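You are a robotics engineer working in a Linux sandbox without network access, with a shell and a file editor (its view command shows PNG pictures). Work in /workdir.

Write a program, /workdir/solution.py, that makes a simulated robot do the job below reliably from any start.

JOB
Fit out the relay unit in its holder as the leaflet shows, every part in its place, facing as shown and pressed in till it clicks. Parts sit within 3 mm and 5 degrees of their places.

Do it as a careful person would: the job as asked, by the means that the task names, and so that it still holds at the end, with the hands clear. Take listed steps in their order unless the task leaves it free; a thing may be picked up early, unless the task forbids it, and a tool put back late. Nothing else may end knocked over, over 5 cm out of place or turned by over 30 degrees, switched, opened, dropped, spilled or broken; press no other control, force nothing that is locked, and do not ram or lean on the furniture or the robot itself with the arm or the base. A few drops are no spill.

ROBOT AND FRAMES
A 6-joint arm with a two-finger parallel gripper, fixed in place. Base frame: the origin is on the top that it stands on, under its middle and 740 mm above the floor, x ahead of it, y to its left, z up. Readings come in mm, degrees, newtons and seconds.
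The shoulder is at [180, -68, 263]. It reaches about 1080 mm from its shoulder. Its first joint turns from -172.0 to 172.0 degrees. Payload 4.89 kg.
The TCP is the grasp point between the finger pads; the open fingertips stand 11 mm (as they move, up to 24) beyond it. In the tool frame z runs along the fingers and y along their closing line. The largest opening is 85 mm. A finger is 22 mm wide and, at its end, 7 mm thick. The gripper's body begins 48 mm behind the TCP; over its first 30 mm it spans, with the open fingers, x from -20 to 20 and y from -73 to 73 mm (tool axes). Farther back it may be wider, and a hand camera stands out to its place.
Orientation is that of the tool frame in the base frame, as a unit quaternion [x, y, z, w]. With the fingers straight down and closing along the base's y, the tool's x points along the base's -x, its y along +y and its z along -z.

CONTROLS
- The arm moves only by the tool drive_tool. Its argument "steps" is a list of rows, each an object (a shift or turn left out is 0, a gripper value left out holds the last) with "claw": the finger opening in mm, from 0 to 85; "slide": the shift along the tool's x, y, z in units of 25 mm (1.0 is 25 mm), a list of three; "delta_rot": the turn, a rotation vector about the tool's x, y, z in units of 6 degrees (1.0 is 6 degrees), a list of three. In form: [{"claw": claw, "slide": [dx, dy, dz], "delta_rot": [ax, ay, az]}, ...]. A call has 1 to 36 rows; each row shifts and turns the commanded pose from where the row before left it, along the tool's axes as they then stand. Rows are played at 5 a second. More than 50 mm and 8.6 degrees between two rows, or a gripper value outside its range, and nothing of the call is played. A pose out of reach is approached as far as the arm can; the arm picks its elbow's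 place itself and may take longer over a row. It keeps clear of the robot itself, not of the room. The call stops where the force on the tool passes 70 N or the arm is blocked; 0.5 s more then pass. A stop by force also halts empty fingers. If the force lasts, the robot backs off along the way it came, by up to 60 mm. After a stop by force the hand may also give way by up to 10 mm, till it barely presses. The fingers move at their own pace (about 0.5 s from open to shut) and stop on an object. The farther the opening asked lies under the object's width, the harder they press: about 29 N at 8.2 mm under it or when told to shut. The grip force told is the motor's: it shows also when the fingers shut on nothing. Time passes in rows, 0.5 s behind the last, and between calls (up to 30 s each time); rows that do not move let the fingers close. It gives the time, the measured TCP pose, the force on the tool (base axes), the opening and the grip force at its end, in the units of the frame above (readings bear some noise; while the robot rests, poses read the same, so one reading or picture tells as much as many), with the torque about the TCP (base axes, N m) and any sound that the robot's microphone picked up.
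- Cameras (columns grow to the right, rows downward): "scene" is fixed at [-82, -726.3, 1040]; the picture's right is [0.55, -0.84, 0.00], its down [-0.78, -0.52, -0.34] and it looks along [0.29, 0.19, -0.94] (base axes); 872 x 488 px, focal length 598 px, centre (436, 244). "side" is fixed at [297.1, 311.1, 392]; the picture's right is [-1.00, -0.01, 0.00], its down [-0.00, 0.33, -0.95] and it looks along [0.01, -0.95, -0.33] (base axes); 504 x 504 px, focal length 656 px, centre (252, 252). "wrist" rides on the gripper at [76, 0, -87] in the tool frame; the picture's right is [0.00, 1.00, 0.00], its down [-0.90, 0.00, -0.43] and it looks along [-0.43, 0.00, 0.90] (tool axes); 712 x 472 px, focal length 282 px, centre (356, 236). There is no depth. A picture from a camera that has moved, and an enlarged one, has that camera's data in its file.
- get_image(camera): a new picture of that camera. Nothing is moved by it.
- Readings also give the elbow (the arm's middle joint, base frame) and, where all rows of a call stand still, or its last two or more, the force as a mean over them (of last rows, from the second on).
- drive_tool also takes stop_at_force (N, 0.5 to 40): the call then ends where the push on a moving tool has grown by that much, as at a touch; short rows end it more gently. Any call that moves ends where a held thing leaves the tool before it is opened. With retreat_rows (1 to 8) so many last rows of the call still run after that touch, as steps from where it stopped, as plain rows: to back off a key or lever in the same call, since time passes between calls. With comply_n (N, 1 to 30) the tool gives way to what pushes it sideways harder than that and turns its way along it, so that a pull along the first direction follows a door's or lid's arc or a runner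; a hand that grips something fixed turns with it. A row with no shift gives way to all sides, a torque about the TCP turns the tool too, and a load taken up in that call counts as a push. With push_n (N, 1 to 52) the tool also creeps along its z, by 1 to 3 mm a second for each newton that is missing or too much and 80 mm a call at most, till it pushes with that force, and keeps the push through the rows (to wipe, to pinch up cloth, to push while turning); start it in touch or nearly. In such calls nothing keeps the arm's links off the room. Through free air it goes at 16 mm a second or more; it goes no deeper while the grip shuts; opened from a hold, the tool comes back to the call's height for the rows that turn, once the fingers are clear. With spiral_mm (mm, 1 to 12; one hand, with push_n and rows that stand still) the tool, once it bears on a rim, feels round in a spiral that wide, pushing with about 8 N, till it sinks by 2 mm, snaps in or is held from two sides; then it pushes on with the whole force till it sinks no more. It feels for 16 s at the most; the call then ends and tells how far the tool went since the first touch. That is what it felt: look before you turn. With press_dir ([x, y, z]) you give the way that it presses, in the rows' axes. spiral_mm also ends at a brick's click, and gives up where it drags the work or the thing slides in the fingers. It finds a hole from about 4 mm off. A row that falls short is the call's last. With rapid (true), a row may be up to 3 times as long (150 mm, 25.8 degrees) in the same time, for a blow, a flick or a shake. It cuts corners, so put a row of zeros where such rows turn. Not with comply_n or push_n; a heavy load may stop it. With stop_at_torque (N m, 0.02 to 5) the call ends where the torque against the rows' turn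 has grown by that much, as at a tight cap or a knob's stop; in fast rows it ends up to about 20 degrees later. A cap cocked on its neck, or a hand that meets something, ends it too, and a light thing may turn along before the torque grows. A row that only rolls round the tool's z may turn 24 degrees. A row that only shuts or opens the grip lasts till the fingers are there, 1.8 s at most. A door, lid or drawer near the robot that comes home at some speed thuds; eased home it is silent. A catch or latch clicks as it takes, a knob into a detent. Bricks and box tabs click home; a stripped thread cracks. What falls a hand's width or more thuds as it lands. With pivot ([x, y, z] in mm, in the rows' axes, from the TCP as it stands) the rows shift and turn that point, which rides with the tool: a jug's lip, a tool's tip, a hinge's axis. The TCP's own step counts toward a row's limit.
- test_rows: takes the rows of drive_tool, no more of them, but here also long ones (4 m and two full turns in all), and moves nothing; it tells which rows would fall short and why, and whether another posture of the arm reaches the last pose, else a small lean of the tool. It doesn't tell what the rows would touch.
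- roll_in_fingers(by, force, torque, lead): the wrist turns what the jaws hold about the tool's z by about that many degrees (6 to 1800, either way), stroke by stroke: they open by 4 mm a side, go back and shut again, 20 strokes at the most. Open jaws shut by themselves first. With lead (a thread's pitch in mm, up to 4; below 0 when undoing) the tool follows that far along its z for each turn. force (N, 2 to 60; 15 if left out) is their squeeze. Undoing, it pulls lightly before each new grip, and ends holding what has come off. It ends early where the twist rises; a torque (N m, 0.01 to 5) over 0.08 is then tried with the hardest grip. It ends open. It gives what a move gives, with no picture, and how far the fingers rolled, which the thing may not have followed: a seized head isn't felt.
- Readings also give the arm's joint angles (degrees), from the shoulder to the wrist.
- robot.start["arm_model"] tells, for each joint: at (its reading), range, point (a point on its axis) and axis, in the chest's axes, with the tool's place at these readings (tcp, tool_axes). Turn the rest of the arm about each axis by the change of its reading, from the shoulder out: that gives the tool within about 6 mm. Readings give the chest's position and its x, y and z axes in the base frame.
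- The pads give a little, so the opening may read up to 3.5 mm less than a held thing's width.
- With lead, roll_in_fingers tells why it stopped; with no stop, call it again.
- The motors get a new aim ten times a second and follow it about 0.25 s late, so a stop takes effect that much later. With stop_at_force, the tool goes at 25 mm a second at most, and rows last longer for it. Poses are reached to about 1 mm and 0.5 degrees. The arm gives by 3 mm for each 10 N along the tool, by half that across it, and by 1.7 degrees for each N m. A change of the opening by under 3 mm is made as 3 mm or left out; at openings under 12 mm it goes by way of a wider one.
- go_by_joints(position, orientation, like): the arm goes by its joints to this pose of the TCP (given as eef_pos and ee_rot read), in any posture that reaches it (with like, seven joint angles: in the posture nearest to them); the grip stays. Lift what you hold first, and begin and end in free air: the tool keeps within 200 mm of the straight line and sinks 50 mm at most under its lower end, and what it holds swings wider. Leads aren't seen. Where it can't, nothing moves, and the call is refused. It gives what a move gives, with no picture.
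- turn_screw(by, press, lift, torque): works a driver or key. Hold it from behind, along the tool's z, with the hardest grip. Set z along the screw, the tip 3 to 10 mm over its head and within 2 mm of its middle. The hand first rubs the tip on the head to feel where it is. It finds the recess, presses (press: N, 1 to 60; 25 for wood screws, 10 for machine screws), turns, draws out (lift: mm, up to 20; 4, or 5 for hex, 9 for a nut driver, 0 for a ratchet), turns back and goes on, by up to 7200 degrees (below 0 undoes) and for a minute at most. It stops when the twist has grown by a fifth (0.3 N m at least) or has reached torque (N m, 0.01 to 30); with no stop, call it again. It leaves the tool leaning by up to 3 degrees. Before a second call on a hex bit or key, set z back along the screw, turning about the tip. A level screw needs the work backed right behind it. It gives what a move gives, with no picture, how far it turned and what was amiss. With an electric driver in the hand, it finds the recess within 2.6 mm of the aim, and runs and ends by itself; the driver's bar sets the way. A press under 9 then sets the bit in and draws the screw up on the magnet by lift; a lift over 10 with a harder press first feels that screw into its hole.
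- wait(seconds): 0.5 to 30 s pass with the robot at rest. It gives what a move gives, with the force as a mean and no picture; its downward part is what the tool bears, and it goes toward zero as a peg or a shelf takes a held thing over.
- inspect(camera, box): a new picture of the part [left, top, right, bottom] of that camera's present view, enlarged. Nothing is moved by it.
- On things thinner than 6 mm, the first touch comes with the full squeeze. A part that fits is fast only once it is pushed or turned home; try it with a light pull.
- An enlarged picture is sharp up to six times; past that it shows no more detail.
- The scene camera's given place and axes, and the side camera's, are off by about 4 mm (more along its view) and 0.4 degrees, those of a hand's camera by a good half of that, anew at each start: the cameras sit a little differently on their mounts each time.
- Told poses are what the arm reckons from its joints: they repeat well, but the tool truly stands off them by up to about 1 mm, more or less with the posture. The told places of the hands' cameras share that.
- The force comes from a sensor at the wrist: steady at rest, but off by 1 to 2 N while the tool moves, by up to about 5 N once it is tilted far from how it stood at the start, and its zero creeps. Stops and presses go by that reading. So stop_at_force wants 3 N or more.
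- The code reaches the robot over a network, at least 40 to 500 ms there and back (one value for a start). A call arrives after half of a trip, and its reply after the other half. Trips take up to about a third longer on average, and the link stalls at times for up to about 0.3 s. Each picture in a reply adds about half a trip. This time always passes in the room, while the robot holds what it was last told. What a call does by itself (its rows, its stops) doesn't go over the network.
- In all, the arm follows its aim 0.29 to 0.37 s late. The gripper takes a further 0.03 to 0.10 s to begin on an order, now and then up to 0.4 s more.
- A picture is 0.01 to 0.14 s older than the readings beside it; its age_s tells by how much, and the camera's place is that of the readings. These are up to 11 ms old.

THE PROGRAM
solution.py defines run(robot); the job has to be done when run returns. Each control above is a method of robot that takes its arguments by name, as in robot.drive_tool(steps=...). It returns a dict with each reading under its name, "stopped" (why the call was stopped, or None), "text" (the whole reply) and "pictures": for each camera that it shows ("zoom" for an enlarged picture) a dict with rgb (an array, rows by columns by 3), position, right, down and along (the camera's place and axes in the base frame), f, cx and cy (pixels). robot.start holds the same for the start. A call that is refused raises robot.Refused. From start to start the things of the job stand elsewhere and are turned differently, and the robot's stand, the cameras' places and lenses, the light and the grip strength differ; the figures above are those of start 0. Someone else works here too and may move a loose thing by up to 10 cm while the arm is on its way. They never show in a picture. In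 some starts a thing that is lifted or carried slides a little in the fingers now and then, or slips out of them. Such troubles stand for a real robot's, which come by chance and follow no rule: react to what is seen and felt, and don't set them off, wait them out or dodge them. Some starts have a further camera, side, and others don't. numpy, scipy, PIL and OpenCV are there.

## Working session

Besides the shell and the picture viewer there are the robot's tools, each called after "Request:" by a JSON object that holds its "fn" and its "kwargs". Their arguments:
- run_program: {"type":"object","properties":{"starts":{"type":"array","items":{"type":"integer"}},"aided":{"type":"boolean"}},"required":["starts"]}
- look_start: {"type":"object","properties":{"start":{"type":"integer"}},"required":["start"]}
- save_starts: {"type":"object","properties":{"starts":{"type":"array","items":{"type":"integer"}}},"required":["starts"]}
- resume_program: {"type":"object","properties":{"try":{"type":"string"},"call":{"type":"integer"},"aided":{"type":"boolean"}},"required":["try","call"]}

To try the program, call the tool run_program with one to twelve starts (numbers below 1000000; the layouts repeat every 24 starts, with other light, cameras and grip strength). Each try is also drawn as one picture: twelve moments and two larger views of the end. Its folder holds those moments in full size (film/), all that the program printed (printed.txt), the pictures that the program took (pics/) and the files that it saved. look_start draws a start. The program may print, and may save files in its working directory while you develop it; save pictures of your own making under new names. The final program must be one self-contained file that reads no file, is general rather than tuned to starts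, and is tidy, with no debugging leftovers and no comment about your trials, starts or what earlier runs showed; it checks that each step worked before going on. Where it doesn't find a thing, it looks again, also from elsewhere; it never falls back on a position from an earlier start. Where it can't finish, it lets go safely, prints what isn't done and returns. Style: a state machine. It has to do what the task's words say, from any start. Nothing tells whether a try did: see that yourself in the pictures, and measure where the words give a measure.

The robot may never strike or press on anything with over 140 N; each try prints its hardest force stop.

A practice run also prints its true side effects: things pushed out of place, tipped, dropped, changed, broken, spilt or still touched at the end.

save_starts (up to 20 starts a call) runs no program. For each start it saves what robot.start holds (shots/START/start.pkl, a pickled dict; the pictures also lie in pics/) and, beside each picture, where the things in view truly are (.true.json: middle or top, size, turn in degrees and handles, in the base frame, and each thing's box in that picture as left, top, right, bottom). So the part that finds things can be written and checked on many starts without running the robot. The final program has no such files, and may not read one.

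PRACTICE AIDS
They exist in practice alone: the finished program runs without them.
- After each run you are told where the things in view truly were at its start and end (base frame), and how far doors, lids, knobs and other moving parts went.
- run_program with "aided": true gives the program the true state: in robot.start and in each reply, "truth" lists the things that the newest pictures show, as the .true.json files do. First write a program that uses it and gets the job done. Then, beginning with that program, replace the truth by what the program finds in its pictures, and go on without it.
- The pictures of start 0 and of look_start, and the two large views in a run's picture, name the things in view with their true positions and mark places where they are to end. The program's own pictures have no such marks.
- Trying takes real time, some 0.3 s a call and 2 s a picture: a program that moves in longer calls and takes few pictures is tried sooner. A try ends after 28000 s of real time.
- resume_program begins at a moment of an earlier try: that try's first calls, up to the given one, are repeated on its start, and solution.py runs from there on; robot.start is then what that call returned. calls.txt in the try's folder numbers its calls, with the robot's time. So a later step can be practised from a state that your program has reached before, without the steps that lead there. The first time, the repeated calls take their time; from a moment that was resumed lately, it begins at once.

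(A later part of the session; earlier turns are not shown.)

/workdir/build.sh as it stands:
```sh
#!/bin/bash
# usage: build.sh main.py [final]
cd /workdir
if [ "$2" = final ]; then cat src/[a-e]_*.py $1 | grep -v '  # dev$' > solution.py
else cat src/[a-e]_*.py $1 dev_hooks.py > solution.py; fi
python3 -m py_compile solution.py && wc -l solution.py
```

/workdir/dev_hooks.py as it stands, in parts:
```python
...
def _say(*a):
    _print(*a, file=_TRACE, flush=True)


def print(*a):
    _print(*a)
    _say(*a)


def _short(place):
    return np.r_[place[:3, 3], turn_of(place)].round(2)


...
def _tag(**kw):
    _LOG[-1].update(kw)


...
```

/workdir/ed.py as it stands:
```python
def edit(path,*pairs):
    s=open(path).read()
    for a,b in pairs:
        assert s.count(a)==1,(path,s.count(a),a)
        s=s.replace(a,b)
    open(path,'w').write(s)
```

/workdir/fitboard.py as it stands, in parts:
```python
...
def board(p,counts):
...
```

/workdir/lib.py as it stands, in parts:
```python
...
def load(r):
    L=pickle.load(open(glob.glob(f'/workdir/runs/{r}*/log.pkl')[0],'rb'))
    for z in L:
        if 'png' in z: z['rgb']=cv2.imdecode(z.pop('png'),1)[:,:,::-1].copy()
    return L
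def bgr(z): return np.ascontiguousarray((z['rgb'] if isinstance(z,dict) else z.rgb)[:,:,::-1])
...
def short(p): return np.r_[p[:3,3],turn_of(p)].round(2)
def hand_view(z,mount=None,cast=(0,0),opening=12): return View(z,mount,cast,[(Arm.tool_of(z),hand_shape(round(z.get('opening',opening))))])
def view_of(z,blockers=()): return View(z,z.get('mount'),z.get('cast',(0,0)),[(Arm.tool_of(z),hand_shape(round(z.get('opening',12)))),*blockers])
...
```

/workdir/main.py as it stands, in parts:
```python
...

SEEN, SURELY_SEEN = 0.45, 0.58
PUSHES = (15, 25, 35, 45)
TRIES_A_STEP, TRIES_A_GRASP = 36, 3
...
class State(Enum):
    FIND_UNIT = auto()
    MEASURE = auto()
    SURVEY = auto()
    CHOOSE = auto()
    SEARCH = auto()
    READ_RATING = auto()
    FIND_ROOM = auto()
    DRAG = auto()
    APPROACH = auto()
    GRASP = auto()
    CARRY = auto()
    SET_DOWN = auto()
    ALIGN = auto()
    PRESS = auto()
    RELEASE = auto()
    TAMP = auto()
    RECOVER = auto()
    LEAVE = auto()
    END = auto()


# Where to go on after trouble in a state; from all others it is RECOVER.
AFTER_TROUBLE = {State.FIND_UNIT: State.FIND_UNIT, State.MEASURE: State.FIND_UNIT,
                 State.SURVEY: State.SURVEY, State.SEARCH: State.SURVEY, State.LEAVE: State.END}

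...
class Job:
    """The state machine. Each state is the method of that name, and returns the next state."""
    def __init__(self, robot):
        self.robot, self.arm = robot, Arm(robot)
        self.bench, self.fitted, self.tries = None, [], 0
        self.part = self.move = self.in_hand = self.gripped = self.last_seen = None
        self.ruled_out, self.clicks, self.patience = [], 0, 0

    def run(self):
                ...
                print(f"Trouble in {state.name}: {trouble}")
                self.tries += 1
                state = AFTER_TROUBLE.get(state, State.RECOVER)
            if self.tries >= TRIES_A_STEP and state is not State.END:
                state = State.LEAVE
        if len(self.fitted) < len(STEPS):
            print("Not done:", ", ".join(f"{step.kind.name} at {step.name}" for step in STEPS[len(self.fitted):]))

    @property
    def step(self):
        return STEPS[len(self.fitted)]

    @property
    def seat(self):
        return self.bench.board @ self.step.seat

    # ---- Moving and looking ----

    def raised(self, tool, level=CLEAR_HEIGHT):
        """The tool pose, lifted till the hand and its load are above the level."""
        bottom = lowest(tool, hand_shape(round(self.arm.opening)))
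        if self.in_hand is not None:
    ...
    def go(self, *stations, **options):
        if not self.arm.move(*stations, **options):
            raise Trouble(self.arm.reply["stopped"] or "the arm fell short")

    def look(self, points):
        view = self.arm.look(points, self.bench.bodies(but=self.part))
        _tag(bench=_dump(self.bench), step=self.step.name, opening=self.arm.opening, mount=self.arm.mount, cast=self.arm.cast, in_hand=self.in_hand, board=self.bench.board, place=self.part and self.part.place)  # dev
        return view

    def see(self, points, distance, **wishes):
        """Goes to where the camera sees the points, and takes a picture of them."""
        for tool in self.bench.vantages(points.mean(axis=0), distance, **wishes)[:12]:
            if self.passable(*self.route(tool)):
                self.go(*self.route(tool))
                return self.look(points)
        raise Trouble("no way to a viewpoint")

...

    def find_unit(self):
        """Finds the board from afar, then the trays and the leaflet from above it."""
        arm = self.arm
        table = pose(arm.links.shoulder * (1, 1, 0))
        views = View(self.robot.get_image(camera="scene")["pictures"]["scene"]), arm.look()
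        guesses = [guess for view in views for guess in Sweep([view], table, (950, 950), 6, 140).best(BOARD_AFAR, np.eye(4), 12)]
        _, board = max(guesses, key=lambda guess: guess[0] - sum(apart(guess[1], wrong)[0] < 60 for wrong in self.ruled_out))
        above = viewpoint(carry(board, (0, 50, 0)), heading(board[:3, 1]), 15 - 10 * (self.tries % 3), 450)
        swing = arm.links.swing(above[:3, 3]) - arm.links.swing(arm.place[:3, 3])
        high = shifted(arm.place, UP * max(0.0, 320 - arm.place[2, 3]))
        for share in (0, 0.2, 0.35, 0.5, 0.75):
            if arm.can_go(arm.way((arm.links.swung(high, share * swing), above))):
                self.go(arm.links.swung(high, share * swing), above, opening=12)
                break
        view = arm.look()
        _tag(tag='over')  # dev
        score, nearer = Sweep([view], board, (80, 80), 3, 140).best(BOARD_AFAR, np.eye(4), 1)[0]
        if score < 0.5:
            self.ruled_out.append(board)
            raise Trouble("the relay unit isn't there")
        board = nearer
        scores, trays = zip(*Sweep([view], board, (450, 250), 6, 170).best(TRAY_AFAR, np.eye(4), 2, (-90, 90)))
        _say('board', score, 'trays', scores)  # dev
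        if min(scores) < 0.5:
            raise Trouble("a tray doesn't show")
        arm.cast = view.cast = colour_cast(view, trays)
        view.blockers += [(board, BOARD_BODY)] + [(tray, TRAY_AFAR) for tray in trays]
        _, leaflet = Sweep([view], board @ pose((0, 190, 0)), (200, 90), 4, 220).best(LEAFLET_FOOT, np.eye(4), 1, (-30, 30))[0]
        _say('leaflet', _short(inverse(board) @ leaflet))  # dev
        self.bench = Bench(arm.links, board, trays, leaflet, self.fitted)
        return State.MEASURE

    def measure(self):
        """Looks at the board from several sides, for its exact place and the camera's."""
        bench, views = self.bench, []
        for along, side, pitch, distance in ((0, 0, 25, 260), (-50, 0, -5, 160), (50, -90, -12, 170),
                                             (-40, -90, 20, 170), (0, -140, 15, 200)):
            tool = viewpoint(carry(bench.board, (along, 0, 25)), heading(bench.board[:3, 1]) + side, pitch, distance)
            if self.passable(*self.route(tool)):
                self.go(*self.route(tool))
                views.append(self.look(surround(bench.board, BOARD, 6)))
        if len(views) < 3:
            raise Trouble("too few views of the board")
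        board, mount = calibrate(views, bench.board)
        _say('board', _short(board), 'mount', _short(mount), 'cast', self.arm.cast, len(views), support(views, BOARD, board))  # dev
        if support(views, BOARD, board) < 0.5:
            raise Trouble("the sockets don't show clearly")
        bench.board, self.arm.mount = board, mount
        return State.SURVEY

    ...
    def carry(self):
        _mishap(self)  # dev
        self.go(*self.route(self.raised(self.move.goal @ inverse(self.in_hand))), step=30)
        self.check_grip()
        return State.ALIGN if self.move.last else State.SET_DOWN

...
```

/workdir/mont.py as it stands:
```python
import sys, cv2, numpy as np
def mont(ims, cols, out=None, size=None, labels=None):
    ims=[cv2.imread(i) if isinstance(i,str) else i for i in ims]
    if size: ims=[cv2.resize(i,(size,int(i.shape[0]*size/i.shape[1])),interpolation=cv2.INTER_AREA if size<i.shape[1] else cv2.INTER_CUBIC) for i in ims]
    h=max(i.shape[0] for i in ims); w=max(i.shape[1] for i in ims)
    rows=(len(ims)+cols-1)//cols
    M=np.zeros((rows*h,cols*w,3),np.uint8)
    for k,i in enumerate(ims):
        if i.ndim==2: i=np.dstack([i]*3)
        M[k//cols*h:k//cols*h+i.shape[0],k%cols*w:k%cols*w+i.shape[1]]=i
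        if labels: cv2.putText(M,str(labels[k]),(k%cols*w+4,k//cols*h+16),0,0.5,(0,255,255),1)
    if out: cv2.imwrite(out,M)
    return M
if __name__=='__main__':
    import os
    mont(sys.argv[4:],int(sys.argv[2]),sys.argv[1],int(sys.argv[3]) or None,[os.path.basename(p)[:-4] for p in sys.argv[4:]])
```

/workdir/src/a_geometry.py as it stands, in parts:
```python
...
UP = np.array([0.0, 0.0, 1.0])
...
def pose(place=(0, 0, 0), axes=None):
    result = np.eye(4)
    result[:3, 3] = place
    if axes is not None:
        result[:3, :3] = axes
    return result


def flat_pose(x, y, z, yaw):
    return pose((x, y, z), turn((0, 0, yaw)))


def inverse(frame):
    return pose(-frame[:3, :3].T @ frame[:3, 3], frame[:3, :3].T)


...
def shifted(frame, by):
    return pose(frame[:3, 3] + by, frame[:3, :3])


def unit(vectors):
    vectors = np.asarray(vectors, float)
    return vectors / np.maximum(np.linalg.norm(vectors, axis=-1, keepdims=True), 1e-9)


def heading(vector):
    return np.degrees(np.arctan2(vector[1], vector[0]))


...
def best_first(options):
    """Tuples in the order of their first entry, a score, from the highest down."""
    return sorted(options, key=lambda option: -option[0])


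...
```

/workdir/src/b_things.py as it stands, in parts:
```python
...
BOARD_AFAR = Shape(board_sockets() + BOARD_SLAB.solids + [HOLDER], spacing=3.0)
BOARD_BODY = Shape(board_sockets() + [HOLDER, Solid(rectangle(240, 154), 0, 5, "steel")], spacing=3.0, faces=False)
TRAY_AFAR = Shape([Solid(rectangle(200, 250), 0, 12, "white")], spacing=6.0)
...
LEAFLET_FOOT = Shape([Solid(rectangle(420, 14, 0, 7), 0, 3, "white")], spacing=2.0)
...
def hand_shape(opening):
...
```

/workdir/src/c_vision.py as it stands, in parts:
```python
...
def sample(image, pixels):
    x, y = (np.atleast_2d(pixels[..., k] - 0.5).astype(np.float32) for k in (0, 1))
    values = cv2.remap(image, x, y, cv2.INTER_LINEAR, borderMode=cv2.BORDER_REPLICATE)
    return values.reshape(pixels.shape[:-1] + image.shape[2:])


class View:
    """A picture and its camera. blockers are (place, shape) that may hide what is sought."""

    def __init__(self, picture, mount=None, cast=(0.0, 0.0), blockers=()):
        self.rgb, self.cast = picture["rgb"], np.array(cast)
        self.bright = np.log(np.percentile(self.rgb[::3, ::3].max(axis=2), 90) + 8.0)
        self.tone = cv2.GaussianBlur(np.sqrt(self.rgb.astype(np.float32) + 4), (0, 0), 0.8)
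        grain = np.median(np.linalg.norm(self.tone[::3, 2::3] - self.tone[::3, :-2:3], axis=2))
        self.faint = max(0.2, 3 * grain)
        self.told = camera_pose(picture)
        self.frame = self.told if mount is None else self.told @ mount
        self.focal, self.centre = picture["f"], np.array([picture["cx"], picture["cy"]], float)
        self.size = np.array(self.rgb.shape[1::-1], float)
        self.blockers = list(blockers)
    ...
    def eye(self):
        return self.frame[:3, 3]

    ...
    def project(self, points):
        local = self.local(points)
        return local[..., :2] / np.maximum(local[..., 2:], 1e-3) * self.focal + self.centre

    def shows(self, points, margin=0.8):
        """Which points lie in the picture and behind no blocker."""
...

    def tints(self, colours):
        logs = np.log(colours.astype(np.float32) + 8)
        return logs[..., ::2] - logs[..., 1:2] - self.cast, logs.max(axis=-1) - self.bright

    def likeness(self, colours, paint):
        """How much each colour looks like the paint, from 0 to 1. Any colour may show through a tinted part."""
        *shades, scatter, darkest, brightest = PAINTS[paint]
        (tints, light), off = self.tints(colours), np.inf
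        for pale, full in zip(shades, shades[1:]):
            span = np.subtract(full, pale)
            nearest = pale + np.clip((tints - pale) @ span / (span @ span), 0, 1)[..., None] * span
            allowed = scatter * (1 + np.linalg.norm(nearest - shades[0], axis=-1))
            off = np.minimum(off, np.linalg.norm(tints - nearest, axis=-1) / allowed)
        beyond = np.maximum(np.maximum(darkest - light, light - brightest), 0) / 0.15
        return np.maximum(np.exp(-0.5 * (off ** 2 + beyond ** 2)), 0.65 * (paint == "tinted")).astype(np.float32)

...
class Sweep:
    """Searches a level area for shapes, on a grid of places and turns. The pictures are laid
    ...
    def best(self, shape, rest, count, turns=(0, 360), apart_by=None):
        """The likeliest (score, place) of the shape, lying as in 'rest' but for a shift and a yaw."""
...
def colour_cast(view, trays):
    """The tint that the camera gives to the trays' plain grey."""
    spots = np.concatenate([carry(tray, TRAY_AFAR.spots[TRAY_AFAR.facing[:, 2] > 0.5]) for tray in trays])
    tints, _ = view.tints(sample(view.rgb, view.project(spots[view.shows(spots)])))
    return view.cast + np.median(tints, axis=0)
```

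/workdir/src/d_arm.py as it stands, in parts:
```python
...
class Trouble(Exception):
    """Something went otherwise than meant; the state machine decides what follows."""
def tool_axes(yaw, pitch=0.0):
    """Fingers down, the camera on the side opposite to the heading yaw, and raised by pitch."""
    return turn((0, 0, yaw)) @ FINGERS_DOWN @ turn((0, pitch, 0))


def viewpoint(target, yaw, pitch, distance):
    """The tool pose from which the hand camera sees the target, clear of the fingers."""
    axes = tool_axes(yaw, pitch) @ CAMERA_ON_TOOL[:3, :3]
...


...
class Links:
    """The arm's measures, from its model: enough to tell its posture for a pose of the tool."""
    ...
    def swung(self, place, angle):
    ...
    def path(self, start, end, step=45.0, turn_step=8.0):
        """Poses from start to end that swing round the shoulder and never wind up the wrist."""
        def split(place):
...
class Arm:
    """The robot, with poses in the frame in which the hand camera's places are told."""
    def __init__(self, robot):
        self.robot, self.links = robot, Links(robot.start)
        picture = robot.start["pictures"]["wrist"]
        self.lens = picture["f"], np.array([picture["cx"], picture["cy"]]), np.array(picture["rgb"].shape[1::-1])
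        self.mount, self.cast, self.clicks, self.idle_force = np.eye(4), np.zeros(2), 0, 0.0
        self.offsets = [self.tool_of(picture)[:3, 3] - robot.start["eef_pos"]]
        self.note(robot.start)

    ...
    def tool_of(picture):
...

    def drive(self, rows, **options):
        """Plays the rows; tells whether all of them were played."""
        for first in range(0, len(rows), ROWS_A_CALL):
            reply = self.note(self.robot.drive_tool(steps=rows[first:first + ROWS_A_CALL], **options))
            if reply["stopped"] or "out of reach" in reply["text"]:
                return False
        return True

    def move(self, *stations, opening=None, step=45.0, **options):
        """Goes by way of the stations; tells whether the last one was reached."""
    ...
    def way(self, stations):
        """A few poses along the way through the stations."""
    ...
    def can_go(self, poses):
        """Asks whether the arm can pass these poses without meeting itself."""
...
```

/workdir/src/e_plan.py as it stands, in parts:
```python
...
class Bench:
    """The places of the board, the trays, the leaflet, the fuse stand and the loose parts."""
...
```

Request:
{"fn": "save_starts", "kwargs": {"starts": [158,159,160,161,162,163,164,165,166,167,168,169,170,171,172,173,174,175,176,177]}}

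```text
shots/158: start.pkl, pics/000_scene.true.json, pics/000_wrist.true.json, pics/000_side.true.json
shots/159: start.pkl, pics/000_scene.true.json, pics/000_wrist.true.json, pics/000_side.true.json
shots/160: start.pkl, pics/000_scene.true.json, pics/000_wrist.true.json, pics/000_side.true.json
shots/161: start.pkl, pics/000_scene.true.json, pics/000_wrist.true.json, pics/000_side.true.json
shots/162: start.pkl, pics/000_scene.true.json, pics/000_wrist.true.json, pics/000_side.true.json
shots/163: start.pkl, pics/000_scene.true.json, pics/000_wrist.true.json, pics/000_side.true.json
shots/164: start.pkl, pics/000_scene.true.json, pics/000_wrist.true.json, pics/000_side.true.json
shots/165: start.pkl, pics/000_scene.true.json, pics/000_wrist.true.json, pics/000_side.true.json
shots/166: start.pkl, pics/000_scene.true.json, pics/000_wrist.true.json, pics/000_side.true.json
shots/167: start.pkl, pics/000_scene.true.json, pics/000_wrist.true.json, pics/000_side.true.json
shots/168: start.pkl, pics/000_scene.true.json, pics/000_wrist.true.json, pics/000_side.true.json
shots/169: start.pkl, pics/000_scene.true.json, pics/000_wrist.true.json, pics/000_side.true.json
shots/170: start.pkl, pics/000_scene.true.json, pics/000_wrist.true.json, pics/000_side.true.json
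shots/171: start.pkl, pics/000_scene.true.json, pics/000_wrist.true.json, pics/000_side.true.json
shots/172: start.pkl, pics/000_scene.true.json, pics/000_wrist.true.json, pics/000_side.true.json
shots/173: start.pkl, pics/000_scene.true.json, pics/000_wrist.true.json, pics/000_side.true.json
shots/174: start.pkl, pics/000_scene.true.json, pics/000_wrist.true.json, pics/000_side.true.json
shots/175: start.pkl, pics/000_scene.true.json, pics/000_wrist.true.json, pics/000_side.true.json
shots/176: start.pkl, pics/000_scene.true.json, pics/000_wrist.true.json, pics/000_side.true.json
shots/177: start.pkl, pics/000_scene.true.json, pics/000_wrist.true.json, pics/000_side.true.json
```

Request:
{"fn": "save_starts", "kwargs": {"starts": [178,179,180,181,182,183,184,185,186,187,188,189,190,191,192,193,194,195,196,197]}}

```text
shots/178: start.pkl, pics/000_scene.true.json, pics/000_wrist.true.json, pics/000_side.true.json
shots/179: start.pkl, pics/000_scene.true.json, pics/000_wrist.true.json, pics/000_side.true.json
shots/180: start.pkl, pics/000_scene.true.json, pics/000_wrist.true.json, pics/000_side.true.json
shots/181: start.pkl, pics/000_scene.true.json, pics/000_wrist.true.json, pics/000_side.true.json
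shots/182: start.pkl, pics/000_scene.true.json, pics/000_wrist.true.json, pics/000_side.true.json
shots/183: start.pkl, pics/000_scene.true.json, pics/000_wrist.true.json, pics/000_side.true.json
shots/184: start.pkl, pics/000_scene.true.json, pics/000_wrist.true.json, pics/000_side.true.json
shots/185: start.pkl, pics/000_scene.true.json, pics/000_wrist.true.json, pics/000_side.true.json
shots/186: start.pkl, pics/000_scene.true.json, pics/000_wrist.true.json, pics/000_side.true.json
shots/187: start.pkl, pics/000_scene.true.json, pics/000_wrist.true.json, pics/000_side.true.json
shots/188: start.pkl, pics/000_scene.true.json, pics/000_wrist.true.json, pics/000_side.true.json
shots/189: start.pkl, pics/000_scene.true.json, pics/000_wrist.true.json, pics/000_side.true.json
shots/190: start.pkl, pics/000_scene.true.json, pics/000_wrist.true.json, pics/000_side.true.json
shots/191: start.pkl, pics/000_scene.true.json, pics/000_wrist.true.json, pics/000_side.true.json
shots/192: start.pkl, pics/000_scene.true.json, pics/000_wrist.true.json, pics/000_side.true.json
shots/193: start.pkl, pics/000_scene.true.json, pics/000_wrist.true.json, pics/000_side.true.json
shots/194: start.pkl, pics/000_scene.true.json, pics/000_wrist.true.json, pics/000_side.true.json
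shots/195: start.pkl, pics/000_scene.true.json, pics/000_wrist.true.json, pics/000_side.true.json
shots/196: start.pkl, pics/000_scene.true.json, pics/000_wrist.true.json, pics/000_side.true.json
shots/197: start.pkl, pics/000_scene.true.json, pics/000_wrist.true.json, pics/000_side.true.json
```

```bash
cd /workdir && python3 - <<'E'
from lib import *
S=sorted(int(d.split('/')[1]) for d in glob.glob('shots/*'))
S=[s for s in S if s>23]
ims=[bgr(pickle.load(open(f'shots/{s}/start.pkl','rb'))['pictures']['wrist']) for s in S]
mont(ims,10,'v/a.png',196,S)
E
```

```text
(no output)
```

View /workdir/v/a.png

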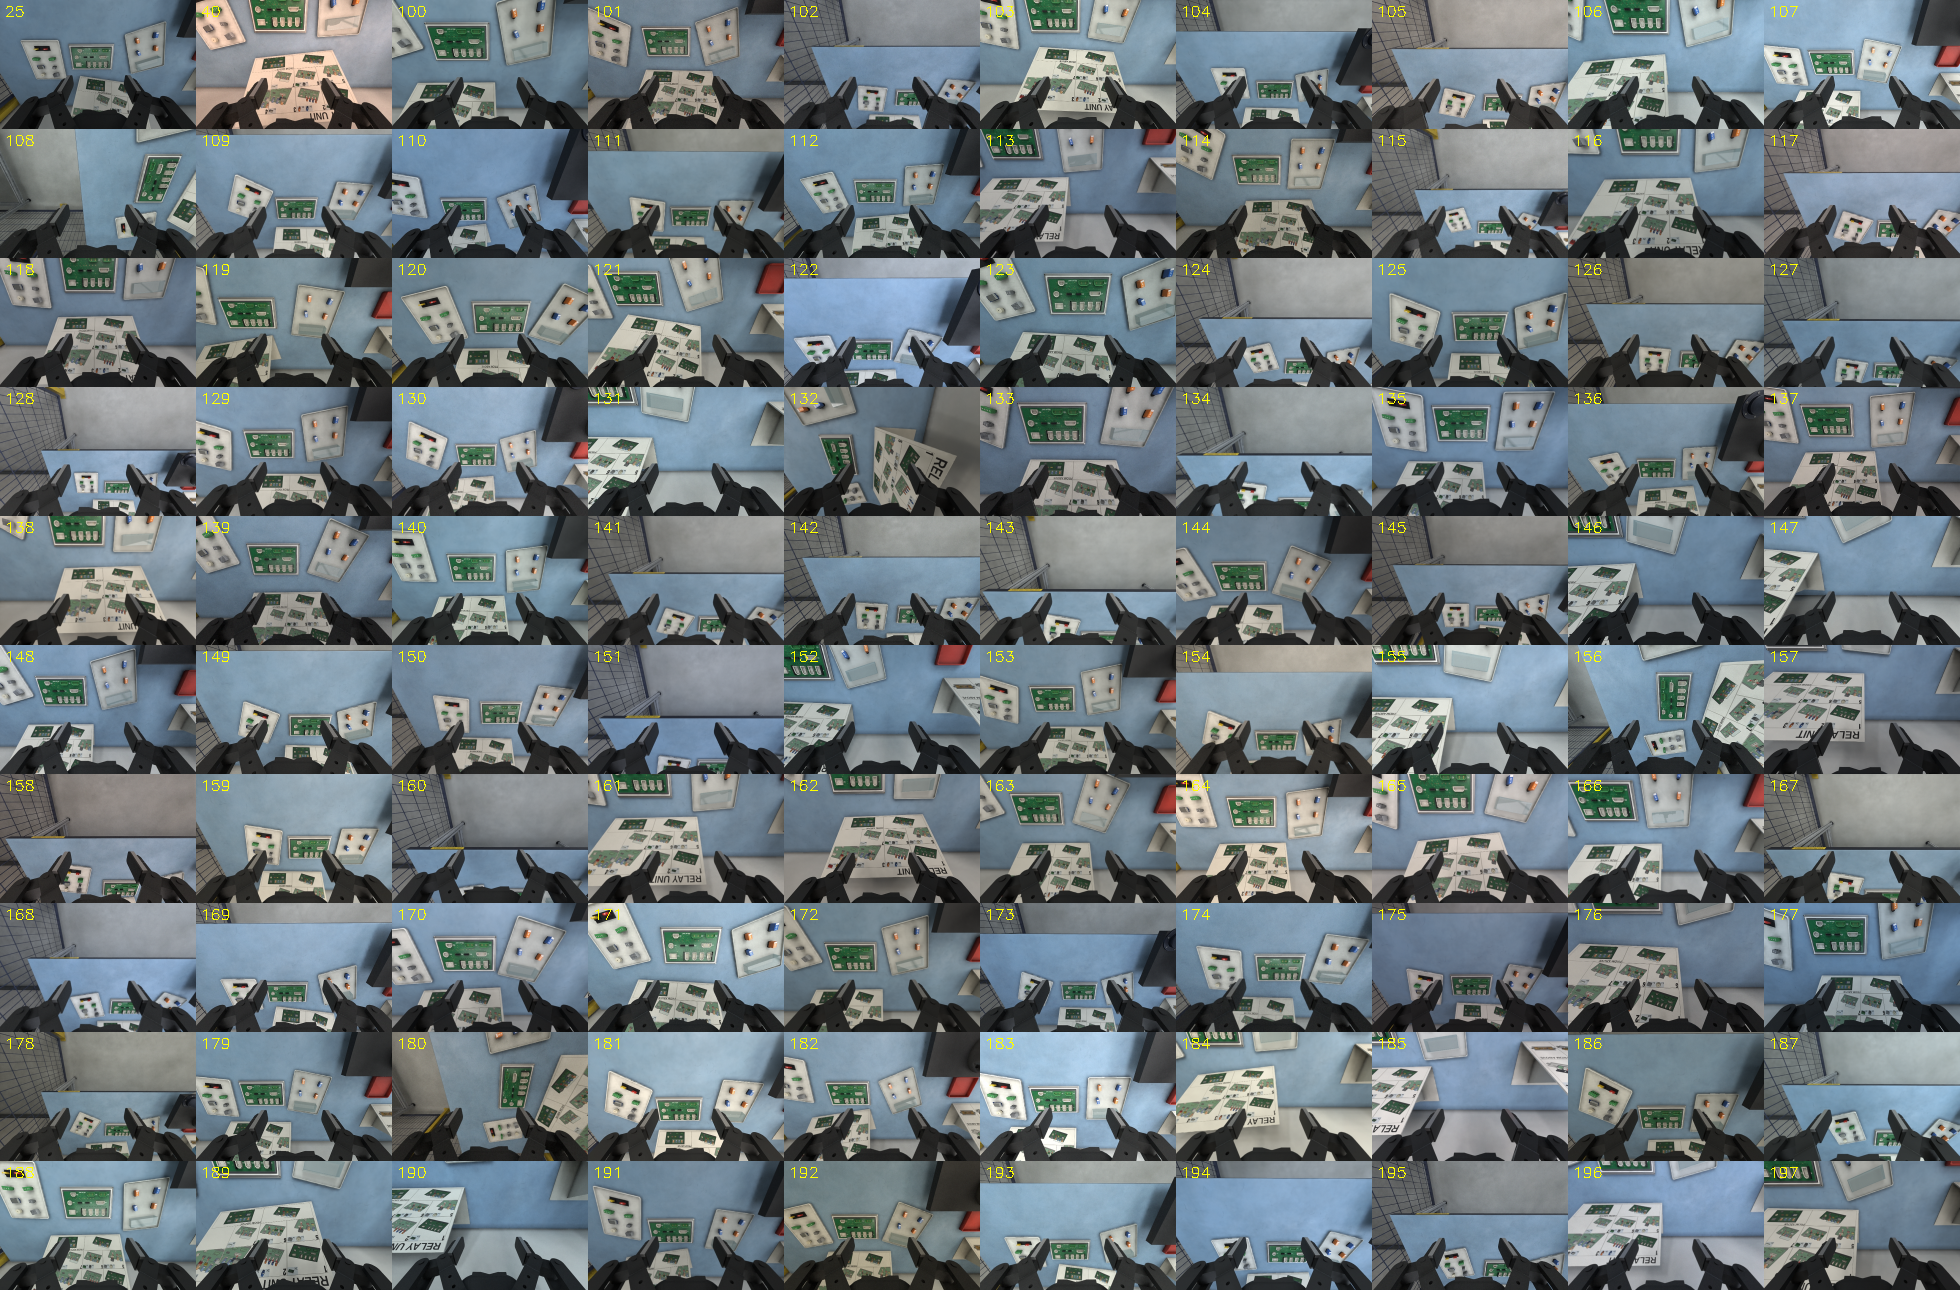

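```bash
cd /workdir && cat > t35.py <<'E'
from lib import *
import sys
from multiprocessing import Pool
cv2.setNumThreads(1)
S=sorted(int(d.split('/')[1]) for d in glob.glob('shots/*'))
def true_board(s):
    for t in sum([glob.glob(f'shots/{k}/pics/*.true.json') for k in S if k%24==s%24],[]):
        j=json.load(open(t)); j=j if isinstance(j,list) else j['things']
        for o in j:
            if o['name']=='relay unit': return o
def white(view,lo=85,hi=98):
    px=view.rgb[::3,::3].reshape(-1,3); m=px.min(axis=1); ok=px.max(axis=1)<250
    a,b=np.percentile(m[ok],[lo,hi]); sel=ok&(m>=a)&(m<=b)
    return np.median(view.tints(px[sel])[0],axis=0)
def one(s):
    st=pickle.load(open(f'shots/{s}/start.pkl','rb')); o=true_board(s); mid=np.array(o.get('middle_mm',o.get('middle')))[:2]
    links=Links(st); table=pose(links.shoulder*(1,1,0)); out=[]
    for cam in ('scene','wrist'):
        p=st['pictures'][cam]
        for mode in (0,1):
            v=View(p) if cam=='scene' else hand_view(p,opening=85)
            if mode: v.cast=white(v)
            g=Sweep([v], table, (950, 950), 6, 140).best(BOARD_AFAR, np.eye(4), 12)
            good=[sc for sc,pl in g if np.linalg.norm(pl[:2,3]-mid)<40]; bad=[sc for sc,pl in g if np.linalg.norm(pl[:2,3]-mid)>=40]
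            out.append([max(good,default=0),max(bad,default=0),*v.cast,v.bright,v.faint])
    return out
if __name__=='__main__':
    print(true_board(0))
    with Pool(2) as p: R=np.array(p.map(one,S))
    pickle.dump((S,R),open('far.pkl','wb'))
E
time python3 t35.py; python3 - <<'E'
import pickle,numpy as np
np.set_printoptions(precision=2,suppress=True,linewidth=200)
S,R=pickle.load(open('/workdir/far.pkl','rb')); S=np.array(S)
for k,n in enumerate(['scene raw','scene wb','wrist raw','wrist wb']):
    print(n,'true pct',np.percentile(R[:,k,0],[0,2,5,10,25,50]),'false',np.percentile(R[:,k,1],[50,90,98,100]))
for k in (0,1):
    t=np.maximum(R[:,k,0],R[:,k+2,0]); f=np.maximum(R[:,k,1],R[:,k+2,1]); i=np.argsort(t-f)[:6]; print(S[i],t[i],f[i])
for k in (1,3):
    print('cast sd',R[:,k,2:4].std(0),R[:,k,2:4].mean(0)); i=np.argsort(-np.linalg.norm(R[:,k,2:4],axis=1))[:10]; print([(S[j],R[j,k,2:4]) for j in i])
i=np.argsort(R[:,3,4]); print('bright',S[i[:5]],np.exp(R[i[:5],3,4]),S[i[-5:]],np.exp(R[i[-5:],3,4]))
i=np.argsort(R[:,3,5]); print('faint',S[i[-6:]],R[i[-6:],3,5])
E
```

```text
{'name': 'relay unit', 'centre': [273.0, -550.0, 18.0], 'size': [220.0, 130.0, 25.0], 'yaw': -90.0, 'tilt': 0, 'foot_top_z': [6.0, 31.0], 'box': [299, 171, 495, 271]}multiprocessing.pool.RemoteTraceback: 
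"""
Traceback (most recent call last):
  File "/workdir/t35.py", line 16, in one
    st=pickle.load(open(f'shots/{s}/start.pkl','rb')); o=true_board(s); mid=np.array(o.get('middle_mm',o.get('middle')))[:2]
                                                                            ~~~~~~~~~~~~~~~~~~~~~~~~~~~~~~~~~~~~~~~~~~~~^^^^
IndexError: too many indices for array: array is 0-dimensional, but 1 were indexed
"""

The above exception was the direct cause of the following exception:

Traceback (most recent call last):
  File "/workdir/t35.py", line 29, in <module>
    with Pool(2) as p: R=np.array(p.map(one,S))
                                  ~~~~~^^^^^^^
IndexError: too many indices for array: array is 0-dimensional, but 1 were indexed

real	0m1.548s
user	0m1.606s
sys	0m0.130s
Traceback (most recent call last):
  File "<stdin>", line 3, in <module>
FileNotFoundError: [Errno 2] No such file or directory: '/workdir/far.pkl'
```

```bash
cd /workdir && sed -i "s/o.get('middle_mm',o.get('middle'))/o['centre']/" t35.py && time python3 t35.py >/dev/null; cat > t36.py <<'E'
import pickle,numpy as np
np.set_printoptions(precision=2,suppress=True,linewidth=200)
S,R=pickle.load(open('/workdir/far.pkl','rb')); S=np.array(S)
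for k,n in enumerate(['scene raw','scene wb','wrist raw','wrist wb']):
    print(n,'true pct',np.percentile(R[:,k,0],[0,2,5,10,25,50]),'false',np.percentile(R[:,k,1],[50,90,98,100]))
for k in (0,1):
    t=np.maximum(R[:,k,0],R[:,k+2,0]); f=np.maximum(R[:,k,1],R[:,k+2,1]); i=np.argsort(t-f)[:8]; print(S[i],t[i],f[i])
for k in (1,3):
    print('cast sd',R[:,k,2:4].std(0),R[:,k,2:4].mean(0)); i=np.argsort(-np.linalg.norm(R[:,k,2:4],axis=1))[:10]; print(*[f'{S[j]}{R[j,k,2:4]}' for j in i])
i=np.argsort(R[:,3,4]); print('bright',S[i[:5]],np.exp(R[i[:5],3,4]),S[i[-5:]],np.exp(R[i[-5:],3,4]))
i=np.argsort(R[:,3,5]); print('faint',S[i[-6:]],R[i[-6:],3,5])
E
python3 t36.py
```

```text
scene raw true pct [0.   0.26 0.38 0.6  0.7  0.74] false [0.38 0.41 0.43 0.44]
scene wb true pct [0.   0.3  0.62 0.72 0.75 0.77] false [0.39 0.41 0.43 0.45]
wrist raw true pct [0.   0.   0.   0.   0.31 0.63] false [0.36 0.41 0.42 0.44]
wrist wb true pct [0.   0.   0.   0.   0.32 0.69] false [0.36 0.4  0.41 0.44]
[126 143 149  10 192 176 103 159] [0.25 0.4  0.56 0.53 0.62 0.69 0.64 0.7 ] [0.29 0.32 0.38 0.32 0.39 0.43 0.37 0.42]
[149 176 103 159 191  15 175 131] [0.57 0.71 0.75 0.75 0.7  0.77 0.74 0.76] [0.38 0.44 0.42 0.43 0.37 0.44 0.41 0.43]
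cast sd [0.03 0.04] [-0.   -0.04]
126[ 0.01 -0.33] 143[ 0.14 -0.11] 10[ 0.06 -0.11] 177[-0.11  0.06] 192[ 0.04 -0.1 ] 164[ 0.04 -0.09] 114[ 0.05 -0.09] 193[ 0.06 -0.08] 140[ 0.06 -0.08] 112[ 0.05 -0.08]
cast sd [0.03 0.04] [-0.   -0.03]
192[ 0.03 -0.13] 158[-0.09  0.09] 40[ 0.1  -0.07] 164[ 0.06 -0.1 ] 22[ 0.04 -0.1 ] 10[ 0.05 -0.09] 5[ 0.04 -0.09] 180[ 0.03 -0.09] 184[ 0.02 -0.09] 119[ 0.02 -0.09]
bright [ 17  19   2 186 175] [149. 151. 152. 155. 156.] [122 184 164 183  40] [225. 225. 227. 242. 248.]
faint [  2 156 133 180 139 101] [0.45 0.45 0.45 0.47 0.48 0.51]
real	6m23.894s
user	11m44.093s
sys	0m24.312s
```

```bash
cd /workdir && grep -m3 'passed its limit' runs/024_start40/trace.txt | cut -c1-150; cat > t37.py <<'E'
from t35 import *
rows=[]
for s in S:
    st=pickle.load(open(f'shots/{s}/start.pkl','rb')); o=true_board(s); board=flat_pose(*o['centre'][:2],0,o['yaw'])
    links=Links(st); place=Arm.tool_of(st['pictures']['wrist'])
    above = viewpoint(carry(board, (0, 50, 0)), heading(board[:3, 1]), 15, 450)
    swing = links.swing(above[:3, 3]) - links.swing(place[:3, 3])
    high = shifted(place, UP * max(0.0, 320 - place[2, 3]))
    def ext(poses):
        P=np.concatenate([carry(inverse(board)@p,hand_shape(85).corners) for p in poses]); return P[:,1].max()
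    r=[s,*carry(inverse(board),place[:3,3]),ext([place]),swing]
    for share in (0,0.35,0.75):
        mid=links.swung(high,share*swing); r.append(ext(links.path(place,mid)+links.path(mid,above)))
    r.append(len(links.path(high,above)))
    rows.append(r)
R=np.array(rows); print(R.min(0).round(),R.max(0).round(),sep='\n')
print(R[np.argsort(-R[:,8])[:8]].round()); print(R[np.argsort(-np.abs(R[:,5]))[:8]].round()); print(R[np.argsort(R[:,3])[:4]].round())
E
python3 t37.py; for d in runs/0[12]*; do awk '/>> MEASURE/{exit} /test_rows/{n++} END{if(n>1) printf "%s:%d ", FILENAME, n}' $d/trace.txt; done 2>/dev/null
```

```text
    [62] drive_tool 2  t82.9 p[602.5, -471.6, 366.5] F[-1.3, 0.8, -1.0] op12.1/0.0 hardest press of base, trunk or arm so far: 63 N | stops so far: 2,
Trouble in FIND_UNIT: stopped in row 2: the force on the tool passed its limit at 73 N (the readings are from after the stop); the commanded pose is n
    [79] drive_tool 32  t106.8 p[650.3, -547.1, 350.6] F[-0.3, 0.1, -1.3] op14.0/0.1 hardest press of base, trunk or arm so far: 63 N | stops so far: 
[   0. -438. -541.  223. -498.  -37.  221.  221.  221.    3.]
[197. 221. 305. 434. 348.  54. 348. 348. 348.  19.]
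[[  21. -369.  305.  301.  348.  -37.  348.  348.  348.   12.]
 [ 190. -353.  286.  316.  329.  -34.  329.  329.  329.   11.]
 [ 132. -134.  219.  284.  292.  -14.  292.  292.  292.   13.]
 [ 147. -333.  237.  265.  280.  -29.  286.  280.  280.   10.]
 [ 157. -270.  235.  321.  278.  -21.  278.  278.  278.    9.]
 [ 196. -176.  219.  345.  262.  -16.  262.  262.  262.    6.]
 [ 184. -267.  212.  353.  255.  -21.  259.  255.  255.    8.]
 [ 176. -139.  212.  261.  255.  -13.  255.  255.  255.    5.]]
[[ 128.  178. -541.  434. -498.   54.  221.  221.  221.   19.]
 [ 115.  185. -518.  434. -475.   52.  221.  221.  221.   18.]
 [ 178.  186. -514.  433. -471.   52.  221.  221.  221.   18.]
 [ 160.  188. -509.  224. -465.   51.  221.  221.  221.   18.]
 [ 151.  195. -492.  224. -449.   50.  221.  221.  221.   18.]
 [ 167.  139. -507.  224. -464.   50.  221.  221.  221.   17.]
 [ 143.  142. -507.  223. -463.   50.  221.  221.  221.   17.]
 [  20.  177. -490.  433. -447.   49.  221.  221.  221.   18.]]
[[ 134.  149. -474.  223. -431.   47.  221.  221.  221.   16.]
 [ 143.  142. -507.  223. -463.   50.  221.  221.  221.   17.]
 [ 151.  195. -492.  224. -449.   50.  221.  221.  221.   18.]
 [ 160.  188. -509.  224. -465.   51.  221.  221.  221.   18.]]
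runs/011_start0/trace.txt:2 runs/011_start20/trace.txt:2 runs/012_start1/trace.txt:11 runs/015_start17/trace.txt:2 runs/015_start20/trace.txt:2 runs/024_start40/trace.txt:44 
```

```bash
cd /workdir && grep -l 'hardest press' runs/*/trace.txt | tr '\n' ' '; python3 - <<'E'
from ed import edit
edit('src/c_vision.py',
('''class View:
    """A picture and its camera. blockers are (place, shape) that may hide what is sought."""

    def __init__(self, picture, mount=None, cast=(0.0, 0.0), blockers=()):
        self.rgb, self.cast = picture["rgb"], np.array(cast)
''','''def tint(colours):
    logs = np.log(colours.astype(np.float32) + 8)
    return logs[..., ::2] - logs[..., 1:2]


def palest_tint(rgb):
    """A guess at a camera's colour cast: the tint of the palest parts of its picture."""
    colours = rgb[::3, ::3].reshape(-1, 3)
    colours = colours[colours.max(axis=1) < 250]
    ranks = np.argsort(colours.min(axis=1))
    return np.median(tint(colours[ranks[int(0.85 * len(ranks)):int(0.98 * len(ranks))]]), axis=0)


class View:
    """A picture and its camera. blockers are (place, shape) that may hide what is sought."""

    def __init__(self, picture, mount=None, cast=None, blockers=()):
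        self.rgb = picture["rgb"]
        self.cast = palest_tint(self.rgb) if cast is None else cast
'''),
('''    def tints(self, colours):
        logs = np.log(colours.astype(np.float32) + 8)
        return logs[..., ::2] - logs[..., 1:2] - self.cast, logs.max(axis=-1) - self.bright

''',''),
('''        (tints, light), off = self.tints(colours), np.inf
''','''        tints, light, off = tint(colours) - self.cast, np.log(colours.max(axis=-1) + 8.0) - self.bright, np.inf
'''),
('''    tints, _ = view.tints(sample(view.rgb, view.project(spots[view.shows(spots)])))
    return view.cast + np.median(tints, axis=0)
''','''    return np.median(tint(sample(view.rgb, view.project(spots[view.shows(spots)]))), axis=0)
'''))
edit('src/d_arm.py',('np.eye(4), np.zeros(2), 0, 0.0','np.eye(4), None, 0, 0.0'))
s=open('main.py').read()
a=s.index('    def find_unit(self):'); b=s.index('    def measure(self):')
s=s[:a]+'''    def find_unit(self):
        """Seeks the board from afar, with the fixed camera and the hand's."""
        table = pose(self.arm.links.shoulder * (1, 1, 0))
        views = View(self.robot.get_image(camera="scene")["pictures"]["scene"]), self.arm.look()
        score, self.rough_board = best_first(Sweep([view], table, (950, 950), 6, 140).best(BOARD_AFAR, np.eye(4), 1)[0]
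                                             for view in views)[0]
        _say('afar', score, _short(self.rough_board))  # dev
        if score < SEEN_AFAR:
            raise Trouble("the relay unit isn't to be seen")
        return State.OVERVIEW

    def stand_back(self):
        """Warily draws the hand up and in, and turns it, which changes what both cameras see."""
        arm = self.arm
        self.tries += TRIES_A_STEP // 6
        outward = (arm.place[:3, 3] - arm.links.shoulder) * (1, 1, 0)
        spot = arm.place[:3, 3] - unit(outward) * np.clip(np.linalg.norm(outward) - 400, 0, 120)
        spot[2] = min(spot[2] + 100, 520)
        for swerve in (70, -140, 0):
            tool = pose(spot, tool_axes(heading(arm.place[:3, 1]) - 90 + swerve, 15))
            if arm.can_go(arm.way([tool])):
                arm.move(tool, opening=12, stop_at_force=15)
                break
        return State.FIND_UNIT

    def overview(self):
        """Goes high over the board, and finds the trays and the leaflet from there."""
        arm, board = self.arm, self.rough_board
        above = viewpoint(carry(board, (0, 50, 0)), heading(board[:3, 1]), 15 - 10 * (self.tries % 3), 450)
        swing = arm.links.swing(above[:3, 3]) - arm.links.swing(arm.place[:3, 3])
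        high = shifted(arm.place, UP * max(0.0, 320 - arm.place[2, 3]))
        for share in (0, 0.2, 0.35, 0.5, 0.75):
            if arm.can_go(arm.way((arm.links.swung(high, share * swing), above))):
                self.go(arm.links.swung(high, share * swing), above, opening=12)
                break
        view = arm.look()
        _tag(tag='over')  # dev
        score, board = Sweep([view], board, (80, 80), 3, 140).best(BOARD_AFAR, np.eye(4), 1)[0]
        scores, trays = zip(*Sweep([view], board, (450, 250), 6, 170).best(TRAY_AFAR, np.eye(4), 2, (-90, 90)))
        _say('board', score, 'trays', scores)  # dev
        if min(score, *scores) < SEEN_AFAR:
            raise Trouble("the relay unit and both trays don't show")
        arm.cast = view.cast = colour_cast(view, trays)
        view.blockers += [(board, BOARD_BODY)] + [(tray, TRAY_AFAR) for tray in trays]
        _, leaflet = Sweep([view], board @ pose((0, 190, 0)), (200, 90), 4, 220).best(LEAFLET_FOOT, np.eye(4), 1, (-30, 30))[0]
        _say('leaflet', _short(inverse(board) @ leaflet))  # dev
        self.bench = Bench(arm.links, board, trays, leaflet, self.fitted)
        return State.MEASURE

'''+s[b:]
open('main.py','w').write(s)
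edit('main.py',
('SEEN, SURELY_SEEN = 0.45, 0.58','SEEN, SEEN_AFAR, SURELY_SEEN = 0.45, 0.5, 0.58'),
('''    FIND_UNIT = auto()
''','''    FIND_UNIT = auto()
    STAND_BACK = auto()
    OVERVIEW = auto()
'''),
('''AFTER_TROUBLE = {State.FIND_UNIT: State.FIND_UNIT, State.MEASURE: State.FIND_UNIT,
                 State.SURVEY: State.SURVEY, State.SEARCH: State.SURVEY, State.LEAVE: State.END}''',
'''AFTER_TROUBLE = {State.FIND_UNIT: State.STAND_BACK, State.STAND_BACK: State.FIND_UNIT,
                 State.OVERVIEW: State.FIND_UNIT, State.MEASURE: State.OVERVIEW,
                 State.SURVEY: State.SURVEY, State.SEARCH: State.SURVEY, State.LEAVE: State.END}'''),
('''        self.bench, self.fitted, self.tries = None, [], 0
''','''        self.fitted, self.tries, self.patience, self.clicks = [], 0, 0, 0
        self.rough_board = self.bench = None
'''),
('''        self.ruled_out, self.clicks, self.patience = [], 0, 0
''',''),
('''        if not self.arm.move(*stations, **options):
            raise''','''        if not self.arm.move(*stations, **options):
            self.tries += TRIES_A_STEP // 3 * self.arm.knocked
            raise'''))
edit('src/d_arm.py',
('''    def drive(self, rows, **options):''','''    @property
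    def knocked(self):
        """Whether the last move ran into something."""
        return any(words in str(self.reply["stopped"]) for words in ("passed its limit", "blocked"))

    def drive(self, rows, **options):'''))
E
sed -i 's/def hand_view(z,mount=None,cast=(0,0)/def hand_view(z,mount=None,cast=None/; s/z.get(.cast.,(0,0))/z.get("cast")/' lib.py
grep -ho 'stopped in row [0-9]*: [a-z ]*' runs/*/trace.txt | sed 's/row [0-9]*//' | sort | uniq -c
cat > t38.py <<'E'
from lib import *
import sys
for d in sorted(glob.glob('runs/02[34]*')):
    L=load(d[5:]); z=L[2]; v=hand_view(z); board=[z for z in L if z.get('board') is not None]
    board=board[0]['board'] if board else flat_pose(273,-550,0,-90)
    score,board=Sweep([v], board, (80, 80), 3, 140).best(BOARD_AFAR, np.eye(4), 1)[0]
    T=Sweep([v], board, (450, 250), 6, 170).best(TRAY_AFAR, np.eye(4), 3, (-90, 90))
    print(d[9:],round(score,2),[round(s,2) for s,_ in T],v.cast,colour_cast(v,[t for _,t in T[:2]]))
E
python3 t38.py
```

```text
runs/024_start40/trace.txt       3 stopped in : it sank and bears again
      2 stopped in : the arm was blocked
    599 stopped in : the force on the tool changed by as much as was asked
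     44 stopped in : the force on the tool passed its limit at 
     14 stopped in : the held thing left the tool
start24 0.82 [0.86, 0.81, 0.39] [ 0.02 -0.07] [ 0.02 -0.07]
start25 0.82 [0.87, 0.7, 0.35] [-0.01 -0.03] [-0.02 -0.03]
start26 0.79 [0.87, 0.8, 0.39] [-0.01 -0.06] [-0.01 -0.06]
start27 0.77 [0.83, 0.75, 0.36] [-0.03 -0.02] [-0.05 -0.02]
start28 0.81 [0.64, 0.63, 0.39] [ 0.04 -0.07] [ 0.04 -0.07]
start29 0.79 [0.89, 0.8, 0.37] [-0.01 -0.04] [-0.01 -0.04]
start30 0.83 [0.88, 0.75, 0.42] [ 0.04 -0.06] [ 0.04 -0.05]
start31 0.78 [0.82, 0.81, 0.41] [ 0.   -0.03] [-0.01 -0.02]
start25 0.82 [0.85, 0.7, 0.36] [-0.01 -0.03] [-0.02 -0.03]
start32 0.77 [0.9, 0.77, 0.41] [ 0.01 -0.08] [ 0.   -0.08]
start33 0.78 [0.89, 0.7, 0.41] [ 0.   -0.01] [-0.01 -0.01]
start34 0.78 [0.79, 0.79, 0.39] [-0.02 -0.02] [-0.03 -0.01]
start35 0.77 [0.86, 0.81, 0.4] [ 0.03 -0.03] [ 0.02 -0.03]
start36 0.78 [0.8, 0.78, 0.42] [ 0.06 -0.08] [ 0.05 -0.08]
start37 0.8 [0.75, 0.66, 0.39] [ 0.03 -0.1 ] [ 0.02 -0.09]
start38 0.75 [0.8, 0.6, 0.38] [-0.03 -0.01] [-0.05  0.01]
start39 0.77 [0.87, 0.87, 0.42] [-0.05  0.02] [-0.06  0.03]
start40 0.79 [0.82, 0.78, 0.43] [ 0.11 -0.08] [ 0.15 -0.12]
start41 0.77 [0.87, 0.84, 0.42] [-0.04 -0.03] [-0.06 -0.02]
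start42 0.78 [0.87, 0.58, 0.42] [-0.02  0.  ] [-0.03  0.02]
```

```bash
cd /workdir && ./build.sh main.py && cat >> solution.py <<'E'
_UPTO = 1
_find = Job.find_unit
_blind = [0]
def _f(job):
    state = _find(job)
    _blind[0] += 1
    if _blind[0] <= 3:
        raise Trouble('blind on purpose')
    return state
Job.find_unit = _f
E
```

```text
1955 solution.py
```

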